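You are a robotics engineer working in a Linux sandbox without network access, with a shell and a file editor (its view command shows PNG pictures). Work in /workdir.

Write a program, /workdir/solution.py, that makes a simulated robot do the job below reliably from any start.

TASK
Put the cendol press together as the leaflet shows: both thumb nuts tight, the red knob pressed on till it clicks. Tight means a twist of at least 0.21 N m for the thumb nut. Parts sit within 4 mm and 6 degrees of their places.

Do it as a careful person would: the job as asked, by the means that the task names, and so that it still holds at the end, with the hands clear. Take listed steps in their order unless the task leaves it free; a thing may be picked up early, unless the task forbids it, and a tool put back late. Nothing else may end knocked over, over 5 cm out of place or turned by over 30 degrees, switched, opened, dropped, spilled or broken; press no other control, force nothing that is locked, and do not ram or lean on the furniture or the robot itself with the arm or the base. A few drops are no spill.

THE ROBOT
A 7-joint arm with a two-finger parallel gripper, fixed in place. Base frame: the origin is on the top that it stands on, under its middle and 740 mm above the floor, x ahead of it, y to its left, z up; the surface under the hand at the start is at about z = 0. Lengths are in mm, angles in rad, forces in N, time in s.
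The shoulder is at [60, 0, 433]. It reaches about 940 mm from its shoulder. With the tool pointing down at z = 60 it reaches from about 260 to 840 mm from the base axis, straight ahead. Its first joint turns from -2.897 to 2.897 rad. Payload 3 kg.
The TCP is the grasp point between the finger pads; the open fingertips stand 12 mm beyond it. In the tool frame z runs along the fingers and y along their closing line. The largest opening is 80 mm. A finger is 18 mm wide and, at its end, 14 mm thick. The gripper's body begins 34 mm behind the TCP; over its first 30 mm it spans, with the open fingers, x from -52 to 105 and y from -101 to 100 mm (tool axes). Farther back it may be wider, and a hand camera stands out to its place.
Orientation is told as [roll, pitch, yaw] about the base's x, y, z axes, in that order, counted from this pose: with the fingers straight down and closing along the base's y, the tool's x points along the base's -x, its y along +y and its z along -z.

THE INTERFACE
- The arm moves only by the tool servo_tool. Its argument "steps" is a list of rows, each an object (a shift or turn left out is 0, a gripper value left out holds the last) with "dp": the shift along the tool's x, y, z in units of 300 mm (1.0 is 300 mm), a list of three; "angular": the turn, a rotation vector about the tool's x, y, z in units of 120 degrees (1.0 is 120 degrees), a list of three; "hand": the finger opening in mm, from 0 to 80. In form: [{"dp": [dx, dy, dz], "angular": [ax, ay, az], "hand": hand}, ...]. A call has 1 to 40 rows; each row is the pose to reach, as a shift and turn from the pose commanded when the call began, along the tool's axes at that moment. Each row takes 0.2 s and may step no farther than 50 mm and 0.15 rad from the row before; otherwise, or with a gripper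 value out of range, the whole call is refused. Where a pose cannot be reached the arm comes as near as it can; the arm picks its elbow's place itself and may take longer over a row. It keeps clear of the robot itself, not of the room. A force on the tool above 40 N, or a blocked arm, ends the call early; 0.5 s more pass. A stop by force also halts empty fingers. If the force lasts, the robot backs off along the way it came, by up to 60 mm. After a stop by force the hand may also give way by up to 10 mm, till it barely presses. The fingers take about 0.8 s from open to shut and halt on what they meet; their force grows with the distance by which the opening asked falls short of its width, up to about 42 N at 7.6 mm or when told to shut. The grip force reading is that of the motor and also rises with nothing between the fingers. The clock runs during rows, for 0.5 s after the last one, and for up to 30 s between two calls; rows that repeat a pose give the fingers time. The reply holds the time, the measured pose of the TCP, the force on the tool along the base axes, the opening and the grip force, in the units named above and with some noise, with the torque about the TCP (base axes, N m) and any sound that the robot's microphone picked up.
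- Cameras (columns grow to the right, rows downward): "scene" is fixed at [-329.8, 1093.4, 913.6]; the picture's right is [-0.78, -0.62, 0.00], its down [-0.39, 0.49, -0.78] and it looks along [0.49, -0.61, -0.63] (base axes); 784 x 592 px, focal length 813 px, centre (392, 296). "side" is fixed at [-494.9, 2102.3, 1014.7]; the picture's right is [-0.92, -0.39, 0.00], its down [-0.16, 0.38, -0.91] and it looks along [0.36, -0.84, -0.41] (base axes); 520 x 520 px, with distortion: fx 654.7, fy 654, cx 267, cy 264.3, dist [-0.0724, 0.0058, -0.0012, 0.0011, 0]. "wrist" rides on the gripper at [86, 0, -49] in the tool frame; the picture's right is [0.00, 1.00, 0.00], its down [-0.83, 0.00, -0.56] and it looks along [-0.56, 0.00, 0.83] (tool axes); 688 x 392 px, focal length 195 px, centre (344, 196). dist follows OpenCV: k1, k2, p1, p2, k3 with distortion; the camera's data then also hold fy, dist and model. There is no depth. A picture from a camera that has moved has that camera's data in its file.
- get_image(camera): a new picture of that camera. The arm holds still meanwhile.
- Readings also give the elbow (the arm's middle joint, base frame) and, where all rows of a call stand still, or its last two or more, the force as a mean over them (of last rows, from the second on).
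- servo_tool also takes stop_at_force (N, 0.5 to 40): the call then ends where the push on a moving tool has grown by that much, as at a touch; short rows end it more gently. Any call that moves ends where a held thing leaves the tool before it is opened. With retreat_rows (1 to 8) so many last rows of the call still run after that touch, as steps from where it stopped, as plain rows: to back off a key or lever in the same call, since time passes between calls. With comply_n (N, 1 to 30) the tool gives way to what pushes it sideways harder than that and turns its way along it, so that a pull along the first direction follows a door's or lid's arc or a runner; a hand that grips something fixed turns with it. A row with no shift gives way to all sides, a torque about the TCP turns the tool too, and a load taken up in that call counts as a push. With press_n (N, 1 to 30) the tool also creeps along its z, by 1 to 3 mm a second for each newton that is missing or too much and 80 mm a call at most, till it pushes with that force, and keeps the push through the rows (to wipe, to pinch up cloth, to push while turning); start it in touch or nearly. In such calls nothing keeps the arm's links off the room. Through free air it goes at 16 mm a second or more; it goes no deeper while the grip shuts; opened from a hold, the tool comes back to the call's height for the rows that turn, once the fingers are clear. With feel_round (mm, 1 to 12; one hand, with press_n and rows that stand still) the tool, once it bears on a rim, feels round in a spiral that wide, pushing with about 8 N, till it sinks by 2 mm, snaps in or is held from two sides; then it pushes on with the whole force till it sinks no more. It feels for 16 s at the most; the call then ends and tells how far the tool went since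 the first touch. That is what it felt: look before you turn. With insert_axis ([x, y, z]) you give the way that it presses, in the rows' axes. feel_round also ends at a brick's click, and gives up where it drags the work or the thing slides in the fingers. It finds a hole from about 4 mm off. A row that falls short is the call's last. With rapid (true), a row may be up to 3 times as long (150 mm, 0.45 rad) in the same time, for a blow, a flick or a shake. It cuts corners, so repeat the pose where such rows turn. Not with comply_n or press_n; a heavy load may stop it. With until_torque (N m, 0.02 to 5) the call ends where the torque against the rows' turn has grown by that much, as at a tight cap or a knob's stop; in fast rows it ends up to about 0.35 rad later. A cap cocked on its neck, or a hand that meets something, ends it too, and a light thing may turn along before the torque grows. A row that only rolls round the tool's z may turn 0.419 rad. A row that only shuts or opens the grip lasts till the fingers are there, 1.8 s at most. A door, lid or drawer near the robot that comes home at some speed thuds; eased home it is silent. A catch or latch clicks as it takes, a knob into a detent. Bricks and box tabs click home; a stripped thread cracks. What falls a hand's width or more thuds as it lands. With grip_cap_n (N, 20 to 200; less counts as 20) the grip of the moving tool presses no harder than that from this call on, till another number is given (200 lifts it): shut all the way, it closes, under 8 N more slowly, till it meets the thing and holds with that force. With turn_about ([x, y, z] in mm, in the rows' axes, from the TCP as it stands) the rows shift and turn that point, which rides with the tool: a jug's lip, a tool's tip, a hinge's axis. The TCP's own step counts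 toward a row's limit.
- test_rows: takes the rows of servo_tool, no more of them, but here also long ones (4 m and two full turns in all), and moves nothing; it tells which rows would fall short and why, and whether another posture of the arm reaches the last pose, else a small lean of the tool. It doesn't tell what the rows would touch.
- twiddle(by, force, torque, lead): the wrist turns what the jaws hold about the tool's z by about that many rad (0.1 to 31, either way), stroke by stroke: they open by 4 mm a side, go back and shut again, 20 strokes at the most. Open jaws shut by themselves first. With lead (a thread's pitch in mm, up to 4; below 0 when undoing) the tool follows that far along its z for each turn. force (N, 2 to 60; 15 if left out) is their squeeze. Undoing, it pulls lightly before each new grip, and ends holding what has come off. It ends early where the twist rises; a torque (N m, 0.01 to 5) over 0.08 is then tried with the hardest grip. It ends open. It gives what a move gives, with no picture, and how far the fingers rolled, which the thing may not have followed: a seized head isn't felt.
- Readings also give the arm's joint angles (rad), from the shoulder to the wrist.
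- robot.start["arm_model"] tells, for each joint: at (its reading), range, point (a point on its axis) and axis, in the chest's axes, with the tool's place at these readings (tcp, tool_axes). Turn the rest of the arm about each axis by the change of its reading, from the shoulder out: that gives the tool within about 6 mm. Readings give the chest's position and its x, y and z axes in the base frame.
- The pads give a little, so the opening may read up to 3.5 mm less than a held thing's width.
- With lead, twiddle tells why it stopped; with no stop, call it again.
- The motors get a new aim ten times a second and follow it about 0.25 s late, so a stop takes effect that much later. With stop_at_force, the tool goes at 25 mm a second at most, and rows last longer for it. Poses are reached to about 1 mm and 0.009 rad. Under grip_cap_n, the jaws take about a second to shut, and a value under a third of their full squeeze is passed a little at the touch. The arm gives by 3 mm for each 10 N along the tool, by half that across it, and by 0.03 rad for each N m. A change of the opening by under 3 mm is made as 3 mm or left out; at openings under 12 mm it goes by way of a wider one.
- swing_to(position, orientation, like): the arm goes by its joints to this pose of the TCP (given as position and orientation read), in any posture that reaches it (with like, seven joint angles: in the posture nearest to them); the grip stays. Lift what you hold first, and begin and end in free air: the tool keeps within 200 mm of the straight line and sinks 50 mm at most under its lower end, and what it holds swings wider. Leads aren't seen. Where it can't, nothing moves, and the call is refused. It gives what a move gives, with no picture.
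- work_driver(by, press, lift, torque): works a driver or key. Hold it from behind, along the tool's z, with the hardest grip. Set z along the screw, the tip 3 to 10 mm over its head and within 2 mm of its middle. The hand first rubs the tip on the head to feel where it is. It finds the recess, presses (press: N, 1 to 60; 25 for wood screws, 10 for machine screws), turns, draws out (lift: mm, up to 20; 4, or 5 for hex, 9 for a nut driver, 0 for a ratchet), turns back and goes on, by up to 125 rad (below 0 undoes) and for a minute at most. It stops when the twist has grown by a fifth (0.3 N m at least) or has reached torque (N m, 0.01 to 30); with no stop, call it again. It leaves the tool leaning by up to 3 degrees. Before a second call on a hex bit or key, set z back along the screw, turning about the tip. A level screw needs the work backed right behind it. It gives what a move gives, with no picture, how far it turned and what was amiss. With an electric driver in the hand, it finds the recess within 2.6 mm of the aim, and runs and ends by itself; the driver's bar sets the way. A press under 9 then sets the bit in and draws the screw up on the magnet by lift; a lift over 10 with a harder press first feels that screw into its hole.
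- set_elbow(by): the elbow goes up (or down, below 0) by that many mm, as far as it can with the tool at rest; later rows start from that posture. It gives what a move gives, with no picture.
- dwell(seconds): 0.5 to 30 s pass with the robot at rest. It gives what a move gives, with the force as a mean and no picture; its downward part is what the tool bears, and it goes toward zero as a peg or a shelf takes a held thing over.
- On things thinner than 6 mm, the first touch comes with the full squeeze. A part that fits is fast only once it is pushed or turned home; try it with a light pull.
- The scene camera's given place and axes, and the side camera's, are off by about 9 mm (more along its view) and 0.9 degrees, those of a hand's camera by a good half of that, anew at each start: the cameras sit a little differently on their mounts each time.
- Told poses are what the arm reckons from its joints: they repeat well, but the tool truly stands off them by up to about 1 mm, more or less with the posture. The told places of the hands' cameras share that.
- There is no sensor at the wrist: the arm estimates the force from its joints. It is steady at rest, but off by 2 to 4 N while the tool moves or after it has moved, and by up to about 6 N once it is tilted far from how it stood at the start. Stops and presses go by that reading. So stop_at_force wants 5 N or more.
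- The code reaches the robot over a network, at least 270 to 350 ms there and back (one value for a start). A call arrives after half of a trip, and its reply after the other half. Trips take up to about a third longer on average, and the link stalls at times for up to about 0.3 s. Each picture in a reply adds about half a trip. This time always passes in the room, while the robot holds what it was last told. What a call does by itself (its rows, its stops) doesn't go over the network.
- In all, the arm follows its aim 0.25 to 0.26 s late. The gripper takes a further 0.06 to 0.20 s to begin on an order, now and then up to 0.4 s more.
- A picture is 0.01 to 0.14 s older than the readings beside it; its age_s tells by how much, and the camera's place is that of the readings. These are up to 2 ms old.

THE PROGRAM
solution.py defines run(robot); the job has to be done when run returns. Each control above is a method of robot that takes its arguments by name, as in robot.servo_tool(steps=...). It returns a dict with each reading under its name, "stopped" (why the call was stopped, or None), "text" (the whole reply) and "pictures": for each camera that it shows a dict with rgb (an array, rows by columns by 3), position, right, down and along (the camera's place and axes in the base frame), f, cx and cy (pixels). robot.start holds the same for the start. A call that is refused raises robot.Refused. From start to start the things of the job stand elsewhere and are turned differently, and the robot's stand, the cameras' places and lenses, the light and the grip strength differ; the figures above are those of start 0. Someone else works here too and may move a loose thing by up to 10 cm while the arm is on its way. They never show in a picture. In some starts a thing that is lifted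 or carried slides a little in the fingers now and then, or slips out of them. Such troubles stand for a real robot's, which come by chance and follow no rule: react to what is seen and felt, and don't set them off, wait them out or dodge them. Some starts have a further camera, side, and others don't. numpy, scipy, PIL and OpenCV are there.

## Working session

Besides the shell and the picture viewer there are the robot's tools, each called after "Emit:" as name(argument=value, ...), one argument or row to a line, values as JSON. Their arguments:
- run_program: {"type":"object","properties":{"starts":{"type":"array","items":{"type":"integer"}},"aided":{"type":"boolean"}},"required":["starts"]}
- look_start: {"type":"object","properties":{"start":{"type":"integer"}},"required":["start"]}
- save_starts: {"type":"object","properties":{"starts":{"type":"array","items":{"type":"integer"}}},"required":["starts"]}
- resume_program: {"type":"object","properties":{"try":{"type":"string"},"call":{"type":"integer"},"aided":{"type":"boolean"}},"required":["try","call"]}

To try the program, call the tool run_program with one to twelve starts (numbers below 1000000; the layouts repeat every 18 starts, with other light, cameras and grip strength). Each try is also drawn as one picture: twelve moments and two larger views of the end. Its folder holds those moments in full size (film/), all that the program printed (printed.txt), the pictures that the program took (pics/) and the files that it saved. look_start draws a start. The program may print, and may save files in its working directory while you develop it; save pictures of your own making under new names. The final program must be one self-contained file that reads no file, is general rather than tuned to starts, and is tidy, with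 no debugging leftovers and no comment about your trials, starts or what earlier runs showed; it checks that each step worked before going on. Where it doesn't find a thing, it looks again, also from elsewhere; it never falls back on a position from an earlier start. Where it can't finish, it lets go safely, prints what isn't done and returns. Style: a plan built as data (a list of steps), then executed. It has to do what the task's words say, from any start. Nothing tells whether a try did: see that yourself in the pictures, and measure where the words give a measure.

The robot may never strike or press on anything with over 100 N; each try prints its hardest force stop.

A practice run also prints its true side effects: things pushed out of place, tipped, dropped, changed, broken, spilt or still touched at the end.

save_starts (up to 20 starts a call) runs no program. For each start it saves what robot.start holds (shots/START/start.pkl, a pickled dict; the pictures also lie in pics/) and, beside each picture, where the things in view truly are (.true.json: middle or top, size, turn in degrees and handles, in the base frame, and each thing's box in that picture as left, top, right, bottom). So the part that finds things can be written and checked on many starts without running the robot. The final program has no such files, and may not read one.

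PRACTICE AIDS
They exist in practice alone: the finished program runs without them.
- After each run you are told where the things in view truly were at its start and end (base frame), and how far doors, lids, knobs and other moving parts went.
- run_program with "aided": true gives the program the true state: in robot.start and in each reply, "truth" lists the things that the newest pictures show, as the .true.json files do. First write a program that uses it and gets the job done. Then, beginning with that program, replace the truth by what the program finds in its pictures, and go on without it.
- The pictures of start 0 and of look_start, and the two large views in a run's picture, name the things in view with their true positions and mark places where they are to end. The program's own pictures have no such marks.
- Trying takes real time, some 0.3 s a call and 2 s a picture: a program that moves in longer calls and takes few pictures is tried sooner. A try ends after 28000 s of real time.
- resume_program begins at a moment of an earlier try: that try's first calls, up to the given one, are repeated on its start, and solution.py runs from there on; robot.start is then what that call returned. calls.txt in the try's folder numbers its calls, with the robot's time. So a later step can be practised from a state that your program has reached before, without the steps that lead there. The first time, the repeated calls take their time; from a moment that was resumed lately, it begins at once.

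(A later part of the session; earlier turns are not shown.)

```bash
cd /workdir && ls runs | tail -8; awk '/STEP barrel/,/STEP plunger/' runs/071_start102/log.txt | cut -c1-170 | head -70; cat src/k_fitter.py
```

```text
067_start104
067_start105
067_start106
067_start107
067_start108
071_start102
071_start1048
071_start105
## STEP barrel 0 cpu 50
>> Attempt 1 at the barrel: the hand has no room at the barrel.
249 t511.3 swing  p[537.7,528.5,238.9] o[0.002,-0.175,-0.011] F[0.9,1.3,0.4] M[0.03,0.2,-0.06] w70.4/0.0 q[0.84,0.67,0.02,1.63,-0.22,0.74,1.02]  
250 picture barrel_tour
## likeliest barrel [(np.float64(0.05), 25, [450.0, 339.0, 50.0])]
251 t516.4 swing  p[329.7,596.4,246.8] o[0.002,0.176,0.382] F[2.8,4.0,1.3] M[-0.54,0.55,-0.02] w70.4/0.1 q[1.13,0.6,-0.02,1.67,0.15,1.01,0.65]  
252 picture barrel_tour
253 t520.3 swing  p[337.9,651.0,237.5] o[0.0,0.382,1.168] F[2.8,2.9,3.4] M[-0.09,0.41,-0.32] w70.4/0.0 q[1.16,1.05,0.02,0.88,-0.02,1.6,0.01]  
254 picture barrel_tour
255 t523.4 swing  p[304.9,606.9,246.8] o[-0.002,0.178,1.951] F[1.7,3.5,3.1] M[-0.24,0.33,-0.13] w70.4/0.1 q[1.14,0.6,0.08,1.66,-0.2,1.01,-0.62]  
256 picture barrel_tour
## likeliest barrel [(np.float64(0.62), 0, [391.0, 678.0, 33.0])]
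257 t532.1 swing  p[344.9,646.8,210.6] o[-0.145,-0.003,0.964] F[-1.1,3.2,2.5] M[-0.3,0.03,-0.13] w70.4/0.1 q[1.14,0.77,0.06,1.51,-0.23,0.91,0.36]  
258 t534.6 swing  p[380.5,678.9,171.1] o[0.0,-0.175,-0.018] F[1.0,0.5,2.4] M[-0.03,0.12,-0.23] w70.4/0.0 q[1.14,0.93,0.02,1.34,-0.24,0.82,1.33]  
259 picture barrel_tour
260 t538.5 swing  p[388.7,672.2,168.9] o[0.0,-0.049,1.119] F[2.6,2.4,1.3] M[-0.27,0.39,0.03] w70.4/0.1 q[1.13,0.93,-0.02,1.34,0.03,0.82,-0.02]  
261 t541.5 swing  p[397.9,669.6,171.3] o[0.002,-0.173,2.253] F[0.7,2.4,3.8] M[-0.22,0.25,-0.1] w70.4/0.0 q[1.08,0.93,0.0,1.34,0.22,0.82,-1.32]  
262 picture barrel_tour
## likeliest barrel [(np.float64(0.66), 0, [391.0, 678.0, 34.0])]
263 t551.8 swing  p[391.2,678.7,190.4] o[0.0,0.003,2.445] F[0.0,3.4,1.2] M[-0.36,0.06,-0.31] w70.4/0.1 q[1.16,0.95,-0.06,1.23,0.06,0.96,-1.35]  
264 t552.9 servo1 {'grip_cap_n': 200} p[391.2,678.6,190.2] o[0.002,0.003,2.443] F[1.9,3.0,3.0] M[-0.28,0.24,-0.28] w70.4/0.1 q[1.16,0.95,-0.06,1.23,0.06,0.96,-1.35]  {'me
265 t554.0 servo1  p[391.2,678.6,190.2] o[0.002,0.003,2.443] F[1.9,3.0,2.9] M[-0.29,0.23,-0.28] w70.4/0.1 q[1.16,0.95,-0.06,1.23,0.06,0.96,-1.35]  {'mean force': [1.81,3.
266 picture barrel_approach
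## track blue tray 86 0.87 [-1.06  0.93 -0.9  -0.   -0.01  0.08]
## track lid 94 0.72 [ 0.51 -0.61 -0.22 -0.   -0.    0.  ]
## track plunger 77 0.76 [-0.61  0.07  0.06  0.01 -0.    0.  ]
## track barrel 126 0.75 [ 0.24 -0.43  0.51  0.   -0.   -0.  ]
267 t556.7 servo5  p[391.5,678.8,121.9] o[0.002,0.003,2.443] F[2.0,0.0,2.5] M[0.08,0.25,0.0] w70.4/0.1 q[1.15,1.08,-0.05,1.17,0.05,0.89,-1.35]  
268 picture barrel_approach
## track blue tray 67 0.8 [-0.63 -0.29 -0.14 -0.   -0.05  0.03]
## track lid 94 0.62 [ 1.12 -0.92 -0.25 -0.    0.   -0.  ]
## track plunger 51 0.76 [-0.3  -0.17 -0.01  0.01 -0.   -0.  ]
## track barrel 126 0.76 [ 0.63 -0.89  0.78  0.    0.    0.  ]
## pinpoint barrel 252 0.82 [ 0.41 -0.64  0.61  0.    0.   -0.  ] err [ 0.4 -0.2  0.6]
269 t560.7 servo11 {'stop_at_force': 10} p[391.4,678.0,72.3] o[0.0,0.003,2.443] F[2.5,2.8,1.9] M[-0.36,0.37,0.01] w70.4/0.0 q[1.14,1.2,-0.04,1.09,0.04,0.85,-1.34]  
270 t562.9 servo6 {'stop_at_force': 9} p[391.2,677.8,57.2] o[0.002,0.003,2.443] F[2.4,0.7,2.6] M[-0.14,0.47,-0.11] w70.4/0.0 q[1.14,1.24,-0.03,1.06,0.04,0.84,-1.34]  
271 picture barrel_approach
## pinpoint barrel 378 0.75 [-0.24  0.07 -0.08 -0.   -0.    0.  ] err [ 0.1 -0.1 -0.1]
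272 t565.3 servo1 {'grip_cap_n': 200} p[391.2,677.8,57.3] o[0.0,0.003,2.443] F[2.2,0.4,3.0] M[-0.17,0.42,-0.12] w48.3/36.3 q[1.14,1.24,-0.03,1.06,0.04,0.84,-1.34]  {'mean
273 picture barrel_shut_on
## gauge barrel 94 0.82 1.1 [ 0.79  0.83 -0.52 -0.08 -0.52  0.04] err [-0.2 -1.   0.4]
274 t567.5 servo2 {'stop_at_force': 22} p[391.1,677.2,71.5] o[0.0,0.003,2.443] F[2.6,2.8,-0.1] M[-0.29,0.39,-0.1] w48.3/35.7 q[1.14,1.2,-0.03,1.1,0.04,0.85,-1.34]  
275 t570.4 servo7 {'stop_at_force': 22} p[391.6,677.8,121.8] o[0.0,0.003,2.443] F[0.6,1.8,0.6] M[-0.16,0.23,-0.16] w48.3/35.2 q[1.15,1.08,-0.05,1.18,0.06,0.89,-1.35]  
276 t574.0 servo9 {'stop_at_force': 22} p[391.5,678.1,189.9] o[0.0,0.003,2.443] F[1.4,1.8,1.3] M[-0.07,0.32,-0.14] w48.3/36.1 q[1.15,0.95,-0.05,1.23,0.04,0.96,-1.35]  
277 picture barrel_fit
## gauge barrel 93 0.67 0.3 [ 0.32 -0.07 -0.27 -0.04 -0.34 -0.06] err [ 0.1 -0.7  1.3]
278 t577.7 swing  p[393.2,524.0,239.4] o[0.0,0.005,1.728] F[2.0,2.7,0.8] M[-0.19,0.28,-0.09] w48.3/36.4 q[1.02,0.47,-0.01,1.94,0.0,0.73,-0.73]  
279 t579.9 swing  p[319.7,330.3,244.9] o[-0.002,0.011,1.039] F[0.9,1.6,0.2] M[-0.04,0.36,-0.1] w48.3/36.0 q[0.93,-0.01,-0.02,2.66,-0.01,0.51,-0.13]  
280 t581.6 servo4  p[299.0,384.4,255.3] o[-0.004,0.012,1.04] F[1.8,0.7,-0.2] M[-0.04,0.3,-0.05] w48.3/35.7 q[0.98,0.04,0.04,2.55,-0.01,0.57,-0.02]  
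281 picture barrel_side_views
282 t584.6 servo7  p[376.9,338.0,255.1] o[-0.002,0.012,1.04] F[0.4,1.8,-0.2] M[-0.12,0.23,-0.02] w48.3/35.8 q[0.86,0.06,-0.04,2.51,-0.0,0.58,-0.22]  
283 picture barrel_side_views
## gauge barrel 93 0.64 0.2 [ 0.07  0.08 -0.03  0.   -0.28 -0.01] err [-0.1  0.   1.3]
## track base 189 0.68 [-0.01 -0.31 -0.25 -0.01  0.01 -0.05]
## pinpoint base 189 0.88 [-0.01 -0.3  -0.25 -0.    0.   -0.05] err [ 0.1 -0.  -0.3  0.4]
284 t587.2 servo4  p[319.9,331.4,244.8] o[-0.004,0.01,1.04] F[1.9,2.5,-0.3] M[-0.31,0.39,0.05] w48.3/35.7 q[0.9,-0.01,0.01,2.65,-0.01,0.51,-0.13]  
## pinpoint sieve 214 0.74 [-0.41  0.99  0.49  0.    0.    0.  ] err [-0.2  1.   0.5]
285 t593.2 servo25 {'stop_at_force': 13} p[319.9,331.6,149.3] o[-0.002,0.012,1.04] F[0.8,1.4,1.1] M[-0.09,0.11,-0.1] w48.3/35.9 q[0.89,0.29,0.01,2.63,-0.03,0.24,-0.11]  
286 t594.2 servo1  p[319.2,332.7,148.6] o[-0.002,0.012,1.04] F[1.9,2.1,1.1] M[-0.24,0.26,-0.1] w48.3/36.4 q[0.9,0.29,0.01,2.62,-0.03,0.24,-0.11]  
287 t595.3 servo1  p[320.0,331.6,148.8] o[-0.002,0.012,1.04] F[2.5,1.4,0.2] M[-0.08,0.35,-0.09] w48.3/36.3 q[0.89,0.29,0.01,2.63,-0.03,0.24,-0.11]  
288 t596.4 servo1  p[319.9,331.7,148.8] o[-0.002,0.012,1.04] F[2.5,1.3,0.3] M[-0.07,0.37,-0.1] w48.3/36.3 q[0.89,0.29,0.01,2.63,-0.03,0.24,-0.11]  
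289 t597.5 servo1  p[320.0,333.0,148.4] o[-0.002,0.012,1.04] F[3.1,0.9,0.6] M[-0.16,0.36,-0.1] w48.3/36.0 q[0.89,0.29,0.01,2.62,-0.03,0.24,-0.11]  
290 t598.6 servo1  p[319.9,331.7,148.9] o[-0.002,0.012,1.04] F[1.8,1.6,1.1] M[-0.27,0.23,-0.07] w48.3/35.9 q[0.89,0.29,0.01,2.63,-0.03,0.24,-0.11]  
291 t599.7 servo1  p[319.6,332.1,149.1] o[-0.002,0.012,1.04] F[1.6,2.7,0.1] M[-0.35,0.23,-0.09] w48.3/35.8 q[0.89,0.29,0.01,2.62,-0.03,0.24,-0.11]  
292 picture barrel_thread
## gauge barrel 93 0.64 0.2 [ 0.2   0.02 -0.04 -0.03  0.27 -0.03] err [-1.7 -0.4  0.3]
## pinpoint sieve 274 0.71 [-0.49  0.99 -0.04  0.    0.   -0.  ] err [-0.2  1.  -0. ]
293 t601.6 servo1 {'stop_at_force': 13} p[319.6,332.1,149.1] o[-0.002,0.012,1.04] F[1.5,2.7,0.1] M[-0.34,0.21,-0.1] w48.3/36.1 q[0.89,0.29,0.01,2.62,-0.03,0.24,-0.11]  
294 t604.4 servo10 {'stop_at_force': 13} p[319.8,332.4,139.4] o[-0.002,0.012,1.04] F[0.8,1.2,-0.5] M[-0.07,0.45,-0.04] w48.3/36.2 q[0.89,0.32,0.01,2.62,-0.03,0.22,-0.11] 
295 picture barrel_thread
# ------------------------------------------------------------------------------------- the work

ATTEMPTS = 8
TOUCH = 13          # N that end a descent
LIFT = 22           # N that end a withdrawal
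PUSH = 30           # N that end a push
SNUG = 0.25         # N m that a nut has to withstand, with a margin over the 0.21 asked for
FIRM = 0.7          # N m beyond which it is not turned
GENTLE, HARD = 25, 36   # N with which the fingers run a nut down, and pull it up
PITCH = 1.25
THREAD = 8.0        # mm that a nut goes down its thread


class Fitter:
    """Takes the parts and builds them into the press."""

    def __init__(self, robot):
        self.arm = Pilot(robot)
        self.scout = Scout(self.arm)
        self.way_out = []       # poses by which the hand leaves its work
        self.pinched = None     # the point of the held part at which the fingers shut
        self.taken = None       # the way by which the hand came to that part
        self.wanted = None      # the part that the present step is about
        self.cleared = set()    # parts that were moved out of its way

    def seat(self, step):
        return self.scout.base.pose @ shift(step.x, 0, step.z)

    def built(self, kind):
        return next(thing for thing in self.arm.things if thing.kind == kind)

    # Taking a part

    def ways_to_seat(self, step, hold):
        """Ways down to a step's seat for a hand that holds the part so."""
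        handling = HANDLING[step.kind]
        top = max(thing.pose[2, 3] + height(thing.kind) for thing in self.arm.things
                  if thing.seat is not None or thing is self.scout.base)
        for spin, level in product(spins(step.kind), {top, max(step.guides[0][1], POST_TOP)}):
            pose = self.seat(step) @ spin @ inverse(hold)
            askew = abs(pose[:3, 0] @ self.seat(step)[:3, 1])
            yield Way(3 * askew * (step.kind == "nut") + 2 * (level < top - 5),
                      [shift(z=level + 14 - step.z) @ pose, pose], handling.released, handling.width)

    def way_to_grip(self, part, step):
        """The best way to a grip that also suits the seat; in a tight spot, a shallower one."""
        arm, handling = self.arm, HANDLING[part.kind]
        standoffs = [(0, 65), (0, 20) if apart(part.pose, self.seat(step)) < 4 else (45, 65)]
        for higher in handling.shallower:
            raised = [shift(z=higher) @ grip for grip in handling.grips]
            at_seat = [arm.choose(self.ways_to_seat(step, inverse(grip)), part) for grip in raised]
            usable = [(rank / 3 + way.cost, part.pose @ spin @ grip) for spin in spins(part.kind)
                      for rank, (grip, way) in enumerate(zip(raised, at_seat)) if way]
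            for opening, standoff in product(map(handling.spread, (WIDE, NARROW)), standoffs):
                way = arm.choose(sum((ways_down(cost, pose, opening, handling.width, *standoff)
                                      for cost, pose in usable), []), part)
                if way:
                    return way
        return None

    def approach(self, part, way):
        """Follow a way down to a part; gives the views on it, or none if something had moved."""
        arm, scout, views = self.arm, self.scout, []
        poses = [inverse(part.pose) @ pose for pose in way.poses]
        arm.tried.append(way.poses[-1])
        arm.travel(way.joints)
        arm.set_fingers(way.opening)
        for pose in poses[:2]:
            arm.go(part.pose @ pose)
            views.append(scout.look())
            if not scout.review(views[-1:], part):
                return []
        part.pose = slid(part.pose, scout.pinpoint(part, views))
        self.way_out = [part.pose @ pose for pose in poses[-2::-1]]
        arm.go(part.pose @ poses[-2], 5, stop_at_force=10)
        arm.go(part.pose @ poses[-1], 3, stop_at_force=9)
        return views + [scout.look()]

    def withdraw(self):
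        """Rise straight off the work, then leave by the way that the hand came, as far as it is free."""
        arm = self.arm
        poses = [pose for pose in self.way_out if pose[2, 3] > arm.aim[2, 3]]
        for pose in [at_height(arm.aim, first[2, 3]) for first in poses[:1]] + poses[1:]:
            if arm.gap(arm.joints) > 12 and not arm.can_pass([pose]):
                break
            if not arm.move(pose, 8, stop_at_force=LIFT):
                if arm.stopped:
                    raise arm.interruption()
                break
        self.way_out = []

    def draw_out(self, part):
        """Hook the fingers over a bar that lies on the ribs too near the stand, and slide it toward
        free room; false if that cannot be done."""
        arm, tray = self.arm, self.built("ribbed tray").pose
        bar = inverse(tray) @ part.pose
        bar = bar @ turn(z=180 * (abs(heading(bar)) > 90))
        both = [ways_down(abs(x) / 10, tray @ bar @ shift(x, -15, 24.5) @ tool(90, tilt), 60, 60, 40)
                for x, tilt in product((0, -15, 15), (60, 65))]
        one_end = [ways_down(12, tray @ bar @ shift(x, -28, 23) @ tool(90 + yaw, 50), 0, 0, 40)
                   for x, yaw in product((-70, 70), (0, -20, 20, -40, 40))]
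        way = lean(bar) < 1 and bar[2, 3] > 15 and bar[1, 3] < -25 and arm.choose(sum(both + one_end, []))
        if way and self.approach(part, way):
            arm.move(shift(z=-4.5) @ arm.aim, 1, stop_at_force=7)
            end = shift(np.clip(bar[0, 3], -10, 10), -4, bar[2, 3]) if way.opening else shift(y=50) @ bar
            steeper = shift(0, -14, 12) @ turn(x=14) @ shift(0, 14, -12)
            arm.move(tray @ end @ steeper @ inverse(tray @ bar) @ arm.aim, 4, 2, stop_at_force=12)
            self.way_out = [shift(z=80) @ arm.aim]
            self.withdraw()
            part.pose = tray @ end
            self.scout.recover(part)
        return bool(way)

    def shut_on(self, part, way, views):
        arm = self.arm
        seen = self.scout.pinpoint(part, views)
        arm.settle(slid(part.pose, seen) @ inverse(part.pose) @ arm.aim, [(0, 0, 0)], 1)
        arm.set_fingers(HANDLING[part.kind].gripping)
        arm.held, arm.hold = part, top_toward(part.kind, inverse(arm.pose) @ seen, -UP)
        self.taken = way
        self.check_hold(self.scout.look(), HANDLING[part.kind].play)

    def rearrange(self, part):
        """Take a part by any grip and stand it in the open, as upright as may be; false if none has room."""
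        spread = HANDLING[part.kind].spread
        poses = [(cost, part.pose @ spin @ grip, width)
                 for cost, grip, width in pinches(part.kind) for spin in spins(part.kind)]
        for spare in (WIDE, NARROW):
            way = self.arm.choose([way for cost, pose, width in poses
                                   if lean(pose @ DOWN) < 65 and abs(pose[2, 1]) < 0.45
                                   for way in ways_down(cost, pose, spread(spare, width), width)], part)
            if way:
                if views := self.approach(part, way):
                    self.shut_on(part, way, views)
                    self.withdraw()
                    self.set_aside()
                    self.scout.recover(part)
                return True
        return False

    def make_room(self, part):
        """Get a part to where the hand can grip it, or else its neighbour out of the way."""
        if part.kind == "yoke" and self.draw_out(part):
            return
        if self.rearrange(part):
            return
        for other in sorted(filter(is_loose_part, self.arm.others(part, *self.cleared)),
                            key=lambda other: length(other.middle - part.middle)):
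            if length(other.middle - part.middle) < 60 + height(other.kind) and self.rearrange(other):
                return self.cleared.add(other)
        raise Trouble(f"the hand has no room at the {part.kind}")

    def grip(self, part, step):
        for _ in range(8):
            way = lean(part.pose) < 1 and self.way_to_grip(part, step)
< truncated lines 235-298 >
...e)
                    for x in holes(step.kind)[:, 0]]
            if step.kind in LONG:
                yaw += wrap(np.degrees(np.arctan2(*(tips[1] - tips[0])[1::-1])) - yaw, 180)
        middle = np.mean(tips, 0) if guide == "post" else centre(self.built(guide))
        return shift(*middle[:2], level) @ turn(z=yaw)

    def foot(self):
        """The height of the held part's underside, at its higher end."""
        return apply(self.arm.pose @ self.arm.hold, holes(self.arm.held.kind))[:, 2].max()

    def lower(self, level, pace):
        """Lower the held part to a level, or until it bears on something."""
        arm = self.arm
        drop = (arm.aim @ arm.hold)[2, 3] - level
        return arm.move(shift(z=-drop) @ arm.aim, pace, stop_at_force=TOUCH)

    def hover(self, pose):
        arm = self.arm
        goal = shift(z=4) @ pose @ inverse(arm.hold)
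        arm.go(goal, 4, stop_at_force=TOUCH)
        arm.settle(goal, apply(arm.hold, holes(arm.held.kind)))

    def thread(self, step, guide, level, views):
        """Pass the held part onto or into its guide, whose top is at a level."""
        arm, scout = self.arm, self.scout
        self.hover(self.target(step, guide, level, views))
        for offset in [(0, 0, 0)] * 2 + list(ring(1.0, 0, 6)):
            close = scout.look()
            self.check_hold(close)
            self.hover(shift(*offset) @ self.target(step, guide, level, views + [close]))
            self.lower(level - 5.5, 1)
            self.check_hold(scout.look())
            NOTE("gate", step.kind, guide, offset, round(self.foot() - level, 1), arm.force)  # DEV
            if self.foot() < level - 2.7:
                return
            arm.go(shift(z=level + 4 - self.foot()) @ arm.pose, 4)
        raise Trouble(f"the {step.kind} does not pass the {guide}")

    # Finishing it there

    def let_go(self, spare=12):
        arm = self.arm
        arm.held.pose = arm.pose @ arm.hold
        arm.move(at_height(arm.aim, arm.pose[2, 3]))
        arm.set_fingers(HANDLING[arm.held.kind].spread(spare, self.taken.shut))
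        arm.held = None

    def wriggle(self):
        """Work the held part past an edge on which it has caught."""
        arm = self.arm
        start = at_height(arm.aim, arm.pose[2, 3]) @ arm.hold
        poses = [start @ shift(1.2 * np.sin(i / 1.4), 1.2 * np.cos(i / 1.4), -i / 15)
                 @ turn(z=0.7 * np.sin(i / 2.2)) for i in range(38)] + [start @ shift(z=-2.6)]
        arm.follow([pose @ inverse(arm.hold) for pose in poses], stop_at_force=LIFT)

    def set_down(self, step):
        for _ in range(5):
            if self.foot() < step.z + 10 or self.lower(step.z + 6, 2):
                break
            self.wriggle()
        self.lower(step.z - 0.8, 0.6)
        NOTE("down", step.kind, round(self.foot() - step.z, 1), self.arm.force)  # DEV
        if (self.arm.pose @ self.arm.hold)[2, 3] > step.z + 3:
            raise Trouble(f"the {step.kind} sticks above its seat")
        self.let_go()

    def let_slide(self, step):
        """Let a part slide the last way down its guides by itself: in the fingers it would cant."""
        part = self.arm.held
        self.lower(self.foot() - 3, 1)
        self.let_go()
        part.pose = upright(part.pose, step.z)

    def sweep(self, nut, sense):
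        """How far the open hand can roll one way round a nut, in degrees."""
        arm = self.arm
        for angle in range(0, sense * 90, sense * 5):
            joints = servoed(arm.joints[None], [arm.pose, round_nut(nut, angle + sense * 12)])[0][0]
            if (not JOINT_RANGE[6, 0] < joints[6] < JOINT_RANGE[6, 1] or Linkage(joints).own_gap() < 4
                    or arm.room([round_nut(nut, angle + sense * 5)], arm.width, nut) < 4):
                break
        return angle

    def roll(self, nut, angles):
        """Roll the hand round the nut to each angle; gives the twist that it meets there."""
        twists = []
        for angle in angles:
            self.arm.move(round_nut(nut, angle), until_torque=FIRM)
            twists.append(self.arm.twist())
        return np.array(twists)

    def stroke(self, nut, angles, squeeze):
        """Grip the nut at the first angle and turn it through the others; gives the twists."""
        arm, handling = self.arm, HANDLING["nut"]

        def centre():
            across = unit(arm.pose[:3, 1] * (1, 1, 0))
            nut.pose = shift(*(0.5 * across * (across @ (arm.pose - nut.pose)[:3, 3]))) @ nut.pose
        arm.go(round_nut(nut, angles[0]), turning=14)
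        arm.set_fingers(0, grip_cap_n=squeeze)
        if abs(arm.width - handling.width) > 3.5:
            raise Trouble("the fingers do not find the nut")
        centre()
        twists = self.roll(nut, angles[1:])
        centre()
        arm.set_fingers(handling.released)
        return twists

    def withstood(self, nut, span):
        """The twist that the nut withstands: the peak as the pads climb over one of its corners,
        less what the open hand reads on the same way."""
        angles = np.arange(span[0], span[1] + 1, 3)[:17]
        self.arm.go(round_nut(nut, angles[0]), turning=14)
        idle = self.roll(nut, angles[1:])
        twists = self.stroke(nut, angles, HARD) - idle
        NOTE("twists", idle, twists)  # DEV
        return np.convolve(twists, np.ones(3) / 3, "valid").max()

    def screw_tight(self, step):
        """Run the nut down its thread, then pull it up until it has twice been measured tight.
        The pads slip before the thread takes harm."""
        arm, nut = self.arm, self.arm.held
        self.let_go()
        left, proofs = min(nut.pose[2, 3] - step.z + 1, THREAD), []
        nut.pose = shift(*nut.pose[:2, 3], step.z) @ turn(z=heading(arm.aim @ DOWN))
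        span = [self.sweep(nut, sense) for sense in (-1, 1)]
        if span[1] - span[0] < 40:
            raise Trouble("the hand has no room to turn the nut")
        while len(proofs) < 2:
            if left < -THREAD:
                raise Trouble("the nut does not come tight")
            nut.pose = at_height(nut.pose, step.z + max(left, 0))
            self.stroke(nut, span, GENTLE if left > 0 else HARD)
            if left <= 0 and (twist := self.withstood(nut, span)) > SNUG:
                proofs.append(twist)
            left -= PITCH * (span[1] - span[0]) / 360
        print(f"The nut withstands {np.mean(proofs):.2f} N m.")

    def push(self, depth):
        """Push straight down, a millimetre at a time; true once something has clicked."""
        arm, rest = self.arm, self.arm.force[2]
        for _ in range(int(depth)):
            if "snap" in arm.heard or arm.force[2] - rest > PUSH:
                break
            arm.follow([shift(z=-1) @ arm.aim] * 3)
        return "snap" in arm.heard

    def press_home(self, step):
        """Press the knob on; should it slide up in the grip, press it with the shut fingers."""
        arm, knob = self.arm, self.arm.held
        clicked = self.push(self.foot() - step.z + 9)
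        self.let_go()
        if not clicked:
            tips = apply(arm.aim, hand_skin(0))
            tip = tips[tips[:, 2] < tips[:, 2].min() + 1].mean(0)
            over = shift(*knob.pose[:2, 3], step.z + height("knob") + 7) @ shift(*-tip) @ arm.aim
            arm.through([at_height(arm.aim, over[2, 3]), over], 8)
            arm.set_fingers(0)
            clicked = self.push(20)
        knob.pose = at_height(knob.pose, step.z)
        if not clicked:
            raise Trouble("the knob did not click")
        print("The knob has clicked.")

    def accept(self, part, step, pose):
        """Count a part as built in, if it is seen to sit in its place."""
        off = inverse(self.seat(step)) @ pose
        if length(off[:3, 3]) > 4 or lean(off) > 6:
            raise Trouble(f"the {part.kind} does not sit in its place")
        part.seat = shift(step.x, 0, step.z) @ turn(z=heading(off))
        part.pose = self.scout.base.pose @ part.seat

    def inspect(self, part, step):
        """Lift the hand off a part, and see how it sits."""
        arm, scout = self.arm, self.scout
        self.withdraw()
        views = self.side_views(arm.aim, part.kind)
        scout.put(scout.base, upright(scout.pinpoint(scout.base, views), 0))
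        fit = Fit(part.kind, part.pose, views, arm.others(part), (2, 2, 2, 1, 1, 1)).refine()
        NOTE("inspect", part.kind, fit.count, round(fit.quality, 2), (inverse(self.seat(step)) @ fit.pose)[:3, 3], round(lean(fit.pose), 1), "err", ERR(part.kind, fit.pose))  # DEV
        if fit.quality < GONE:
            raise Trouble(f"the {part.kind} does not show in its place")
        self.accept(part, step, fit.pose)

    def threaded(self, step):
        """Whether the held part has passed its last guide."""
        pose = self.arm.pose @ self.arm.hold
        return apart(pose, self.seat(step)) < 4 and lean(pose) < 15 and self.foot() < step.guides[-1][1] - 2

    def fit(self, part, step):
        arm = self.arm
        self.grip(part, step)
        if self.threaded(step):
            self.way_out = [shift(z=step.guides[0][1] + 14 - self.foot()) @ arm.aim]
        else:
            self.withdraw()
            self.check_hold(self.scout.look())
            views = self.carry(step)
            for guide, level in step.guides:
                self.thread(step, guide, level, views)
        step.finish(self, step)
        self.inspect(part, step)

    # When something goes wrong

    def open_spots(self, part):
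        """Free places between the trays and the leaflet, each with a cost for how crowded it is."""
        arm, desk = self.arm, self.built("leaflet").pose
        (x0, y0), (x1, y1) = sorted(tuple((inverse(desk) @ self.built(tray).pose)[:2, 3]) for tray in TRAYS)
        shunned = {self.scout.base, self.wanted} - {part}
        if part.kind in LONG:
            yield from ((0, self.built("ribbed tray").pose @ shift(0, y, 19)) for y in (-8, -22))
        for x, y in product(np.arange(x0 - 70, x1 + 75, 35), np.arange(max(y0, y1) - 70, -20, 35)):
            spot = self.scout.resting(part.kind, desk @ shift(x, y))
            room = min(thing.distance(apply(spot, skin(part.kind)), 110).min()
                       for thing in arm.others() if thing.kind not in TRAYS)
            if room > 15 and spot[2, 3] < 5 and all(apart(spot, thing.pose) > 150 for thing in shunned):
                yield 100 / room + apart(spot, part.pose) / 400, spot

    def set_aside(self):
        """Put the held part down on a free spot, as upright as the hand can."""
        arm, part, width = self.arm, self.arm.held, self.taken.shut
        opening = HANDLING[part.kind].spread(WIDE, width)
        part.pose = arm.pose @ arm.hold
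        best = sorted(stances(part.kind, arm.hold, opening), key=lambda stance: stance[0])[:5:2]
        for _ in range(3):
            ways = []
            for (cost, spot), (more, stance), spin in product(
                    self.open_spots(part), best, spins(part.kind)[::1 if part.kind in LONG else 3]):
                pose = spot @ spin @ stance
                averted = max(pose[:3, 2] @ unit(pose[:3, 3] * (1, 1, 0)), 0)
                if clearance(apply(shift(z=9) @ pose, skin(part.kind)), arm.others()) > 8:
                    ways += ways_down(cost + more + 4 * averted, pose @ inverse(arm.hold), opening, width)
            way = arm.choose(ways)
            if not way:
                break
            arm.tried.append(way.poses[-1])
            arm.travel(way.joints)
            part.pose = way.poses[-1] @ arm.hold
            if self.scout.review([self.scout.look()], part):
                self.way_out = way.poses[-2::-1]
                if arm.through(way.poses[1:], 4, stop_at_force=TOUCH):
                    spare = min(arm.room(way.poses[-1:], opening) - 1, TIP_OVER + 2)
                    arm.move(shift(z=-spare) @ arm.aim, 1, stop_at_force=7)
                self.let_go(WIDE)
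                return self.withdraw()
        raise Trouble(f"there is no place to put the {part.kind} down")

    def get_clear(self):
        """Take the hand out of the work, and put down what it holds."""
        arm = self.arm
        if self.holding():
            try:
                self.withdraw()
                return self.set_aside()
            except Trouble:
                if self.holding():
                    self.way_out = self.way_out or [arm.aim]
                    self.lower(0, 4)
        if arm.held:
            self.let_go()
        self.withdraw()

    def on_guides(self, part, step):
        """Look for a part on its way down to its seat; true if it is there."""
        scout, seat = self.scout, self.seat(step)
        rises = np.arange(0, step.guides[0][1] - step.z + 5, 10)
        poses = [shift(z=rise) @ seat @ turn(x=1) for rise in rises]
        views = scout.tour(shift(z=height(part.kind))[:3, 3] + seat[:3, 3], CLOSE_GAZES)
        fit = views and scout.likeliest(part, poses, views)
        if not fit or fit.score() < FAIR:
            return False
        part.pose = top_toward(part.kind, fit.pose, UP)
        if apart(part.pose, seat) < 4 and lean(part.pose) < 8:
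            part.pose = upright(part.pose, part.pose[2, 3])
        return True

    def resume(self, part, step):
        """Go on after a mishap, from wherever the part now is."""
        self.get_clear()
        seat = self.seat(step)
        if not (apart(part.pose, seat) < 30 and self.on_guides(part, step)):
            self.scout.recover(part)
        if (step.finish in (Fitter.set_down, Fitter.let_slide) and lean(part.pose) < 1
                and length((part.pose - seat)[:3, 3]) < 3):
            return self.accept(part, step, part.pose)
        self.fit(part, step)

    def build(self, step):
        """Do one step of the plan, in several attempts if need be."""
        arm = self.arm
        arm.tried, arm.heard, self.scout.unmoved, self.cleared = [], "", set(), set()
        spare = [thing for thing in arm.things if thing.kind == step.kind and thing.seat is None]
        self.wanted = part = min(spare, key=lambda thing: apart(thing.pose, self.seat(step)))
        for attempt in range(ATTEMPTS):
            try:
                return self.resume(part, step) if attempt else self.fit(part, step)
            except (Trouble, arm.robot.Refused) as trouble:
                print(f"Attempt {attempt + 1} at the {step.kind}: {trouble}.")
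        raise Trouble(f"the {step.kind} could not be fitted")

    def retire(self):
        """End with the hand empty and well clear of everything."""
        arm = self.arm
        try:
            self.get_clear()
            arm.go(forward(arm.aloft(arm.joints)))
            higher = leaned_out(shift(z=80) @ arm.aim)
            if arm.can_pass([higher]):
                arm.go(higher)
        except (Trouble, arm.robot.Refused) as trouble:
            print(f"The hand may not be clear: {trouble}.")
```

```bash
cd /workdir && cat src/j_parts.py src/l_plan.py; grep -c picture runs/071_start105/log.txt; grep "## seek" runs/071_start105/log.txt | cut -c1-60
```

```text
# ------------------------------------------------------------------------ how the parts are held

@dataclass
class Handling:
    grips: list         # poses of the tool in the part's axes, the best first
    opening: int        # of the fingers on their way to the part
    width: float        # what they read when they hold it
    belts: tuple = ()   # heights at which it can be pinched from any direction
    play: tuple = (2, 2, 0.3, 0.7, 0.7, 1.5)    # how it may shift and turn as they shut
    step_back: float = 35   # from over its seat, for the camera to see the seat past it
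    shallower: tuple = (0, 3)   # how much higher than its grips the part may be taken

    @property
    def gripping(self):
        """What the fingers are told: they spread to hold a part by a hole."""
        return self.width + 14 if self.opening < self.width else 0

    @property
    def released(self):
        return self.spread(12)

    def spread(self, most, width=None):
        """The opening round the part where it has some width, with at most so much to spare."""
        return min(round((width or self.width) + min(self.opening - self.width, most)), 80)


def grips(z, *tilts):
    return [shift(z=z) @ tool(0, tilt) for tilt in tilts]


HANDLING = {
    "bowl": Handling([shift(0, side * 49.5, 38) @ tool(0, 0, side * 13) for side in (1, -1)],
                     24, 4.5, play=(2, 2, 2, 3, 3, 2)),
    "cradle": Handling([shift(z=7) @ tool(yaw) for yaw in (35, -35, 60, -60, 90, 15, -15)],
                       4, 16.5, play=(0.6, 0.6, 0.5, 0.7, 0.7, 1.5), shallower=(0, 3, 6.5)),
    "spacer": Handling(grips(71, 15, 0, 30, -15), 40, 18.3, (12, 37, 62)),
    "sieve": Handling(grips(21.5, 0, 20, -20), 76, 58, (10, 18)),
    "barrel": Handling(grips(53, 0, 20, -20), 70, 48, (12, 30, 48)),
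    "plunger": Handling(grips(128, 20, 0, -20), 34, 8.1, (60, 90, 120)),
    "lid": Handling([shift(2, 0, 17.5) @ tool(0, 42), shift(1.5, 0, 26.3) @ tool(0, 42),
                     shift(-2, 0, 17.5) @ tool(0, -42)], 70, 51.5, (8, 14)),
    "yoke": Handling([shift(37, 0, 10) @ tool(0, tilt) for tilt in (20, 0)],
                     50, 27.6, (6,), step_back=-25, shallower=(0, 3, 6)),
    "nut": Handling(grips(17, 0), 44, 28.8, (8, 14)),
    "knob": Handling(grips(24, 15, 0, 30), 60, 39.1, (16, 23)),
}
WIDE, NARROW = 30, 8    # mm that the open fingers have to spare round a part
TIP_OVER = 8.5      # mm over the ground from which a part may be let tip onto its foot


def spins(kind):
    """The turns under which a part is the same."""
    return [turn(z=yaw) for yaw in range(0, 360, PERIODS.get(kind, 10))]


def holes(kind):
    """The points under a part that have to meet their counterparts."""
    return np.array([(-POST, 0, 0), (POST, 0, 0)] if kind in LONG else [(0, 0, 0)], float)


def round_nut(nut, angle):
    """The hand's pose at a nut, rolled on clockwise by an angle."""
    return nut.pose @ HANDLING["nut"].grips[0] @ turn(z=angle)


def stances(kind, hold, opening):
    """Poses over the origin in which the hand can put a part down, each with its cost."""
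    grip = inverse(hold)
    axis = unit(np.cross(UP, grip[:3, 2]) + 1e-3 * grip[:3, 1])
    for angle in range(0, 125, 5):
        pose = laid(kind, turn(*(angle * axis)))
        hand = pose @ grip
        rise, tilt = max(3 - apply(hand, hand_skin(opening))[:, 2].min(), 0), lean(hand @ DOWN)
        if rise < TIP_OVER and tilt < 78:
            cost = angle / 8 + (angle > 0) + rise / 4 + (tilt / 50) ** 2 + 10 * abs(hand[2, 1])
            yield cost, shift(z=rise) @ pose


@lru_cache(maxsize=None)
def pinches(kind):
    """Every grip by which a part can be lifted, with the cost of putting it down so and its width."""
    handling = HANDLING[kind]
    across = handling.grips + [grip for z in handling.belts for grip in grips(z, *range(0, 360, 10))]
    by_ends = [core(kind) @ turn(x=side) @ tool() for side in (-90, 90) if handling.belts]
    found = []
    for width, centred in ((handling.width, across), (height(kind), by_ends)):
        opening = handling.spread(WIDE, width)
        for grip, back, aside in product(centred, (0, 5, 9), (0, -6, 6)):
            hold = inverse(grip @ shift(aside, 0, -back))
            costs = [cost for cost, _ in stances(kind, top_toward(kind, hold, -UP), opening)]
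            if costs and Thing(kind, hold).distance(hand_skin(opening)).min() > 1:
                found.append((min(costs) + back / 7 + abs(aside) / 10, inverse(hold), width))
    return found


def ways_down(cost, pose, opening, shut, aside=0.0, rise=65.0):
    """From above all loose things down to a pose, at the last slanting toward the robot if asked."""
    standoff = shift(*(aside * unit(pose[:3, 3] * (1, 1, 0)) + rise * UP)) @ pose
    straight = [at_height(standoff, max(standoff[2, 3] + 0.6 * rise, 190)), standoff]
    leaned = [leaned_out(above) for above in straight]
    return [Way(cost + aside / 30, above + [shift(z=15) @ pose, pose], opening, shut)
            for above in ([straight] if np.allclose(straight, leaned) else [leaned, straight])]


# ------------------------------------------------------------------------------------- the plan

@dataclass
class Step:
    kind: str
    x: float            # the part's place along the base
    z: float            # the height of its foot there
    guides: list        # what it passes onto on its way down, and the height of that thing's top
    finish: callable


PLAN = [
    Step("bowl", 0, 18, [("base", 24)], Fitter.set_down),
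    Step("cradle", 0, 70, [("post", POST_TOP)], Fitter.set_down),
    Step("spacer", -POST, 78, [("post", POST_TOP)], Fitter.set_down),
    Step("spacer", POST, 78, [("post", POST_TOP)], Fitter.set_down),
    Step("sieve", 0, 71, [("cradle", 78)], Fitter.set_down),
    Step("barrel", 0, 82, [("sieve", 92)], Fitter.set_down),
    Step("plunger", 0, 82, [("barrel", 142)], Fitter.set_down),
    Step("lid", 0, 136, [("plunger", 230), ("barrel", 142)], Fitter.set_down),
    Step("yoke", 0, 152, [("plunger", 230), ("post", POST_TOP)], Fitter.let_slide),
    Step("nut", -POST, 164, [("post", POST_TOP)], Fitter.screw_tight),
    Step("nut", POST, 164, [("post", POST_TOP)], Fitter.screw_tight),
    Step("knob", 0, 223, [("plunger", 230)], Fitter.press_home),
]


def run(robot):
    fitter, undone = Fitter(robot), list(PLAN)
    try:
        fitter.scout.survey()
        while undone:
            fitter.build(undone[0])
            print(f"The {undone.pop(0).kind} is in place.")
        print("The press is assembled.")
    except (Trouble, robot.Refused) as trouble:
        print(f"Stopping: {trouble}. Not fitted: {', '.join(step.kind for step in undone)}.")
    fitter.retire()
155
## seek leaflet 0.5216724369030106 [ 510.28 -258.49   -1.17]
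## seek blue tray 0.6290283694386071 [508.48 104.79  -1.69]
## seek ribbed tray 0.6974392223321892 [ 138.56 -265.01   -3
## seek bowl 0.9066675518145237 [509.05  21.14   2.94]
## seek sieve 0.6715829159768381 [514.19 216.42   3.89]
## seek knob 0.6676198653028236 [371.04 115.62   4.42]
## seek lid 0.8243959766401322 [456.48 158.94   4.02]
## seek plunger 0.8016070900044797 [534.34 133.77   4.05]
## seek barrel 0.780398049937302 [626.32 103.52   3.67]
## seek yoke 0.8111401881368149 [  74.42 -197.66   18.68]
## seek cradle 0.7243701675504346 [ 125.53 -249.43   18.53]
## seek spacer 0.8853701766236961 [ 139.99 -370.36    3.91]
## seek spacer 0.8094518996824265 [ 246.32 -265.93    3.98]
## seek nut 0.8206718532999885 [ 173.51 -337.79    4.07]
## seek nut 0.7073816269438081 [ 213.15 -298.83    3.83]
```

```bash
cd /workdir && grep -n "barrel" runs/071_start102/log.txt | grep "##" | head -12 | cut -c1-150; grep "## seek" runs/071_start102/log.txt | cut -c1-70; ls runs/071_start102/*survey*
```

```text
33:## seek barrel 0.6482513675075334 [391.11 678.23   3.71]
58:## track barrel 128 0.64 [-0.03  0.16 -0.28  0.    0.    0.  ]
68:## track barrel 106 0.59 [-0.13 -0.03 -0.08 -0.   -0.    0.  ]
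348:## track barrel 128 0.54 [-0.24 -0.38  0.09  0.    0.   -0.  ]
355:## track barrel 36 0.2 [-2.68 -2.09  0.02  0.    0.   -0.  ]
362:## likeliest barrel [(np.float64(0.83), 110, [587.0, 533.0, 45.0])]
366:## likeliest barrel [(np.float64(0.65), 110, [600.0, 528.0, 30.0])]
428:## STEP barrel 0 cpu 50
432:## likeliest barrel [(np.float64(0.05), 25, [450.0, 339.0, 50.0])]
439:## likeliest barrel [(np.float64(0.62), 0, [391.0, 678.0, 33.0])]
446:## likeliest barrel [(np.float64(0.66), 0, [391.0, 678.0, 34.0])]
454:## track barrel 126 0.75 [ 0.24 -0.43  0.51  0.   -0.   -0.  ]
## seek leaflet 0.6761174500762998 [565.56 339.69  -0.63]
## seek blue tray 0.7543167985224578 [312.06 590.18   0.24]
## seek ribbed tray 0.598076611303795 [275.15  54.5   -1.45]
## seek bowl 0.9198807605479106 [353.03 546.9    4.22]
## seek sieve 0.7101745658217932 [209.   675.45   4.73]
## seek knob 0.6328714294562099 [227.02 512.12   4.15]
## seek lid 0.7521082361428445 [236.1  587.65   3.63]
## seek plunger 0.7478474230372324 [306.88 663.53   4.02]
## seek barrel 0.6482513675075334 [391.11 678.23   3.71]
## seek yoke 0.7513982859100863 [182.89  52.53  19.01]
## seek cradle 0.920007732360814 [255.83  56.34  19.52]
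## seek spacer 0.8418666253108846 [356.63 -13.64   3.41]
## seek spacer 0.7995382825398164 [328.19 148.48   3.71]
## seek nut 0.7595488654206346 [331.75  82.49   3.77]
## seek nut 0.7385001523068039 [354.1   33.28   3.69]
runs/071_start102/003_survey_tour.pkl
runs/071_start102/005_survey_tour.pkl
runs/071_start102/007_survey_tour.pkl
runs/071_start102/009_survey_tour.pkl
runs/071_start102/011_survey_tour.pkl
runs/071_start102/013_survey_tour.pkl
runs/071_start102/015_survey_tour.pkl
runs/071_start102/017_survey_tour.pkl
runs/071_start102/020_survey_tour.pkl
runs/071_start102/022_survey_tour.pkl
runs/071_start102/024_survey_tour.pkl
runs/071_start102/026_survey_tour.pkl
runs/071_start102/028_survey_tour.pkl
runs/071_start102/030_survey_tour.pkl
```

```bash
cd /workdir && sed -n 340,372p runs/071_start102/log.txt | cut -c1-130; ls runs/071_start102/*sieve*
```

```text
199 t394.8 swing  p[208.7,675.9,189.9] o[0.0,0.0,2.091] F[2.2,1.5,0.4] M[-0.05,0.27,-0.05] w29.9/0.2 q[1.36,0.74,-0.0,1.62,0.01,0.
200 t396.5 servo1 {'grip_cap_n': 200} p[209.1,675.9,190.2] o[0.0,-0.002,2.096] F[1.8,3.5,2.8] M[-0.26,0.28,-0.06] w76.2/0.1 q[1.36
201 t397.6 servo1  p[209.0,675.9,190.2] o[0.0,-0.002,2.096] F[1.8,3.5,2.8] M[-0.27,0.28,-0.07] w76.2/0.1 q[1.36,0.74,-0.0,1.62,0.0
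202 picture sieve_approach
## track blue tray 38 0.7 [ 0.24  0.6  -0.06 -0.   -0.    0.18]
## track sieve 129 0.75 [-0.1  -0.36  0.42  0.    0.    0.  ]
## track lid 68 0.7 [ 0.41 -1.05  0.69 -0.   -0.    0.  ]
## track plunger 94 0.72 [ 1.33 -2.79  0.16  0.01  0.01 -0.  ]
## track barrel 128 0.54 [-0.24 -0.38  0.09  0.    0.   -0.  ]
203 t400.6 servo7  p[208.4,676.2,93.7] o[0.0,-0.002,2.096] F[1.3,0.8,1.9] M[-0.04,0.2,0.03] w76.2/0.1 q[1.35,0.94,0.01,1.54,-0.01,
204 picture sieve_approach
## track blue tray 32 0.74 [-0.24  1.1  -0.   -0.   -0.    0.21]
## track sieve 129 0.56 [ 0.08 -0.82  0.55  0.01  0.    0.  ]
## track lid 52 0.79 [ 0.05 -0.88  0.49  0.   -0.   -0.  ]
## track plunger 73 0.74 [-0.23 -0.08  0.68  0.02  0.01  0.  ]
## track barrel 36 0.2 [-2.68 -2.09  0.02  0.    0.   -0.  ]
205 t403.2 swing  p[208.5,676.4,250.2] o[0.0,-0.004,2.094] F[2.6,2.7,4.1] M[-0.23,0.42,-0.12] w76.2/0.1 q[1.37,0.64,-0.02,1.62,0.0
206 t405.3 swing  p[315.4,697.4,248.8] o[0.058,0.065,1.197] F[2.1,1.7,3.9] M[-0.11,0.38,-0.13] w76.2/0.0 q[1.25,0.86,-0.06,1.22,0.
207 t407.4 swing  p[408.0,684.9,246.7] o[-0.004,0.176,0.332] F[1.6,3.4,3.4] M[-0.31,0.29,-0.08] w76.2/0.0 q[1.1,1.08,-0.07,0.82,0.
208 picture sieve_tour
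209 t411.1 swing  p[385.0,694.7,246.5] o[0.002,0.175,1.901] F[2.6,2.9,1.9] M[-0.23,0.39,-0.13] w76.2/0.1 q[1.13,1.07,0.07,0.84,-0.
210 picture sieve_tour
## likeliest barrel [(np.float64(0.83), 110, [587.0, 533.0, 45.0])]
211 t418.0 swing  p[468.2,630.7,258.7] o[-0.14,0.0,0.956] F[0.2,2.1,0.3] M[-0.19,0.24,-0.13] w76.2/0.1 q[1.0,0.84,0.04,1.24,-0.19,
212 t420.4 swing  p[524.1,532.7,269.0] o[0.005,-0.175,0.007] F[1.1,2.2,1.0] M[-0.27,0.32,-0.08] w76.2/0.0 q[0.87,0.61,0.0,1.66,-0.
213 picture sieve_tour
## likeliest barrel [(np.float64(0.65), 110, [600.0, 528.0, 30.0])]
214 t428.1 swing  p[207.2,675.9,190.1] o[-0.003,-0.004,0.175] F[1.6,1.7,1.8] M[-0.12,0.29,-0.02] w76.2/0.0 q[1.33,0.74,0.03,1.61,-
215 t429.3 servo1 {'grip_cap_n': 200} p[208.7,675.7,190.1] o[0.002,0.0,0.174] F[2.2,3.1,2.1] M[-0.26,0.3,-0.04] w76.2/0.3 q[1.32,0
216 t430.3 servo1  p[208.7,675.7,190.1] o[0.002,0.0,0.174] F[2.3,3.2,2.0] M[-0.27,0.29,-0.05] w76.2/0.0 q[1.32,0.74,0.03,1.62,-0.0
217 picture sieve_approach
## track blue tray 91 0.86 [ 0.6   1.01 -0.41  0.   -0.    0.05]
## track sieve 125 0.7 [ 0.4  -0.26  0.32 -0.   -0.   -0.  ]
runs/071_start102/202_sieve_approach.pkl
runs/071_start102/204_sieve_approach.pkl
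runs/071_start102/208_sieve_tour.pkl
runs/071_start102/210_sieve_tour.pkl
runs/071_start102/213_sieve_tour.pkl
runs/071_start102/217_sieve_approach.pkl
runs/071_start102/219_sieve_approach.pkl
runs/071_start102/222_sieve_approach.pkl
runs/071_start102/224_sieve_shut_on.pkl
runs/071_start102/228_sieve_fit.pkl
runs/071_start102/231_sieve_side_views.pkl
runs/071_start102/233_sieve_side_views.pkl
runs/071_start102/236_sieve_thread.pkl
runs/071_start102/240_sieve_thread.pkl
runs/071_start102/246_sieve_side_views.pkl
runs/071_start102/248_sieve_side_views.pkl
```

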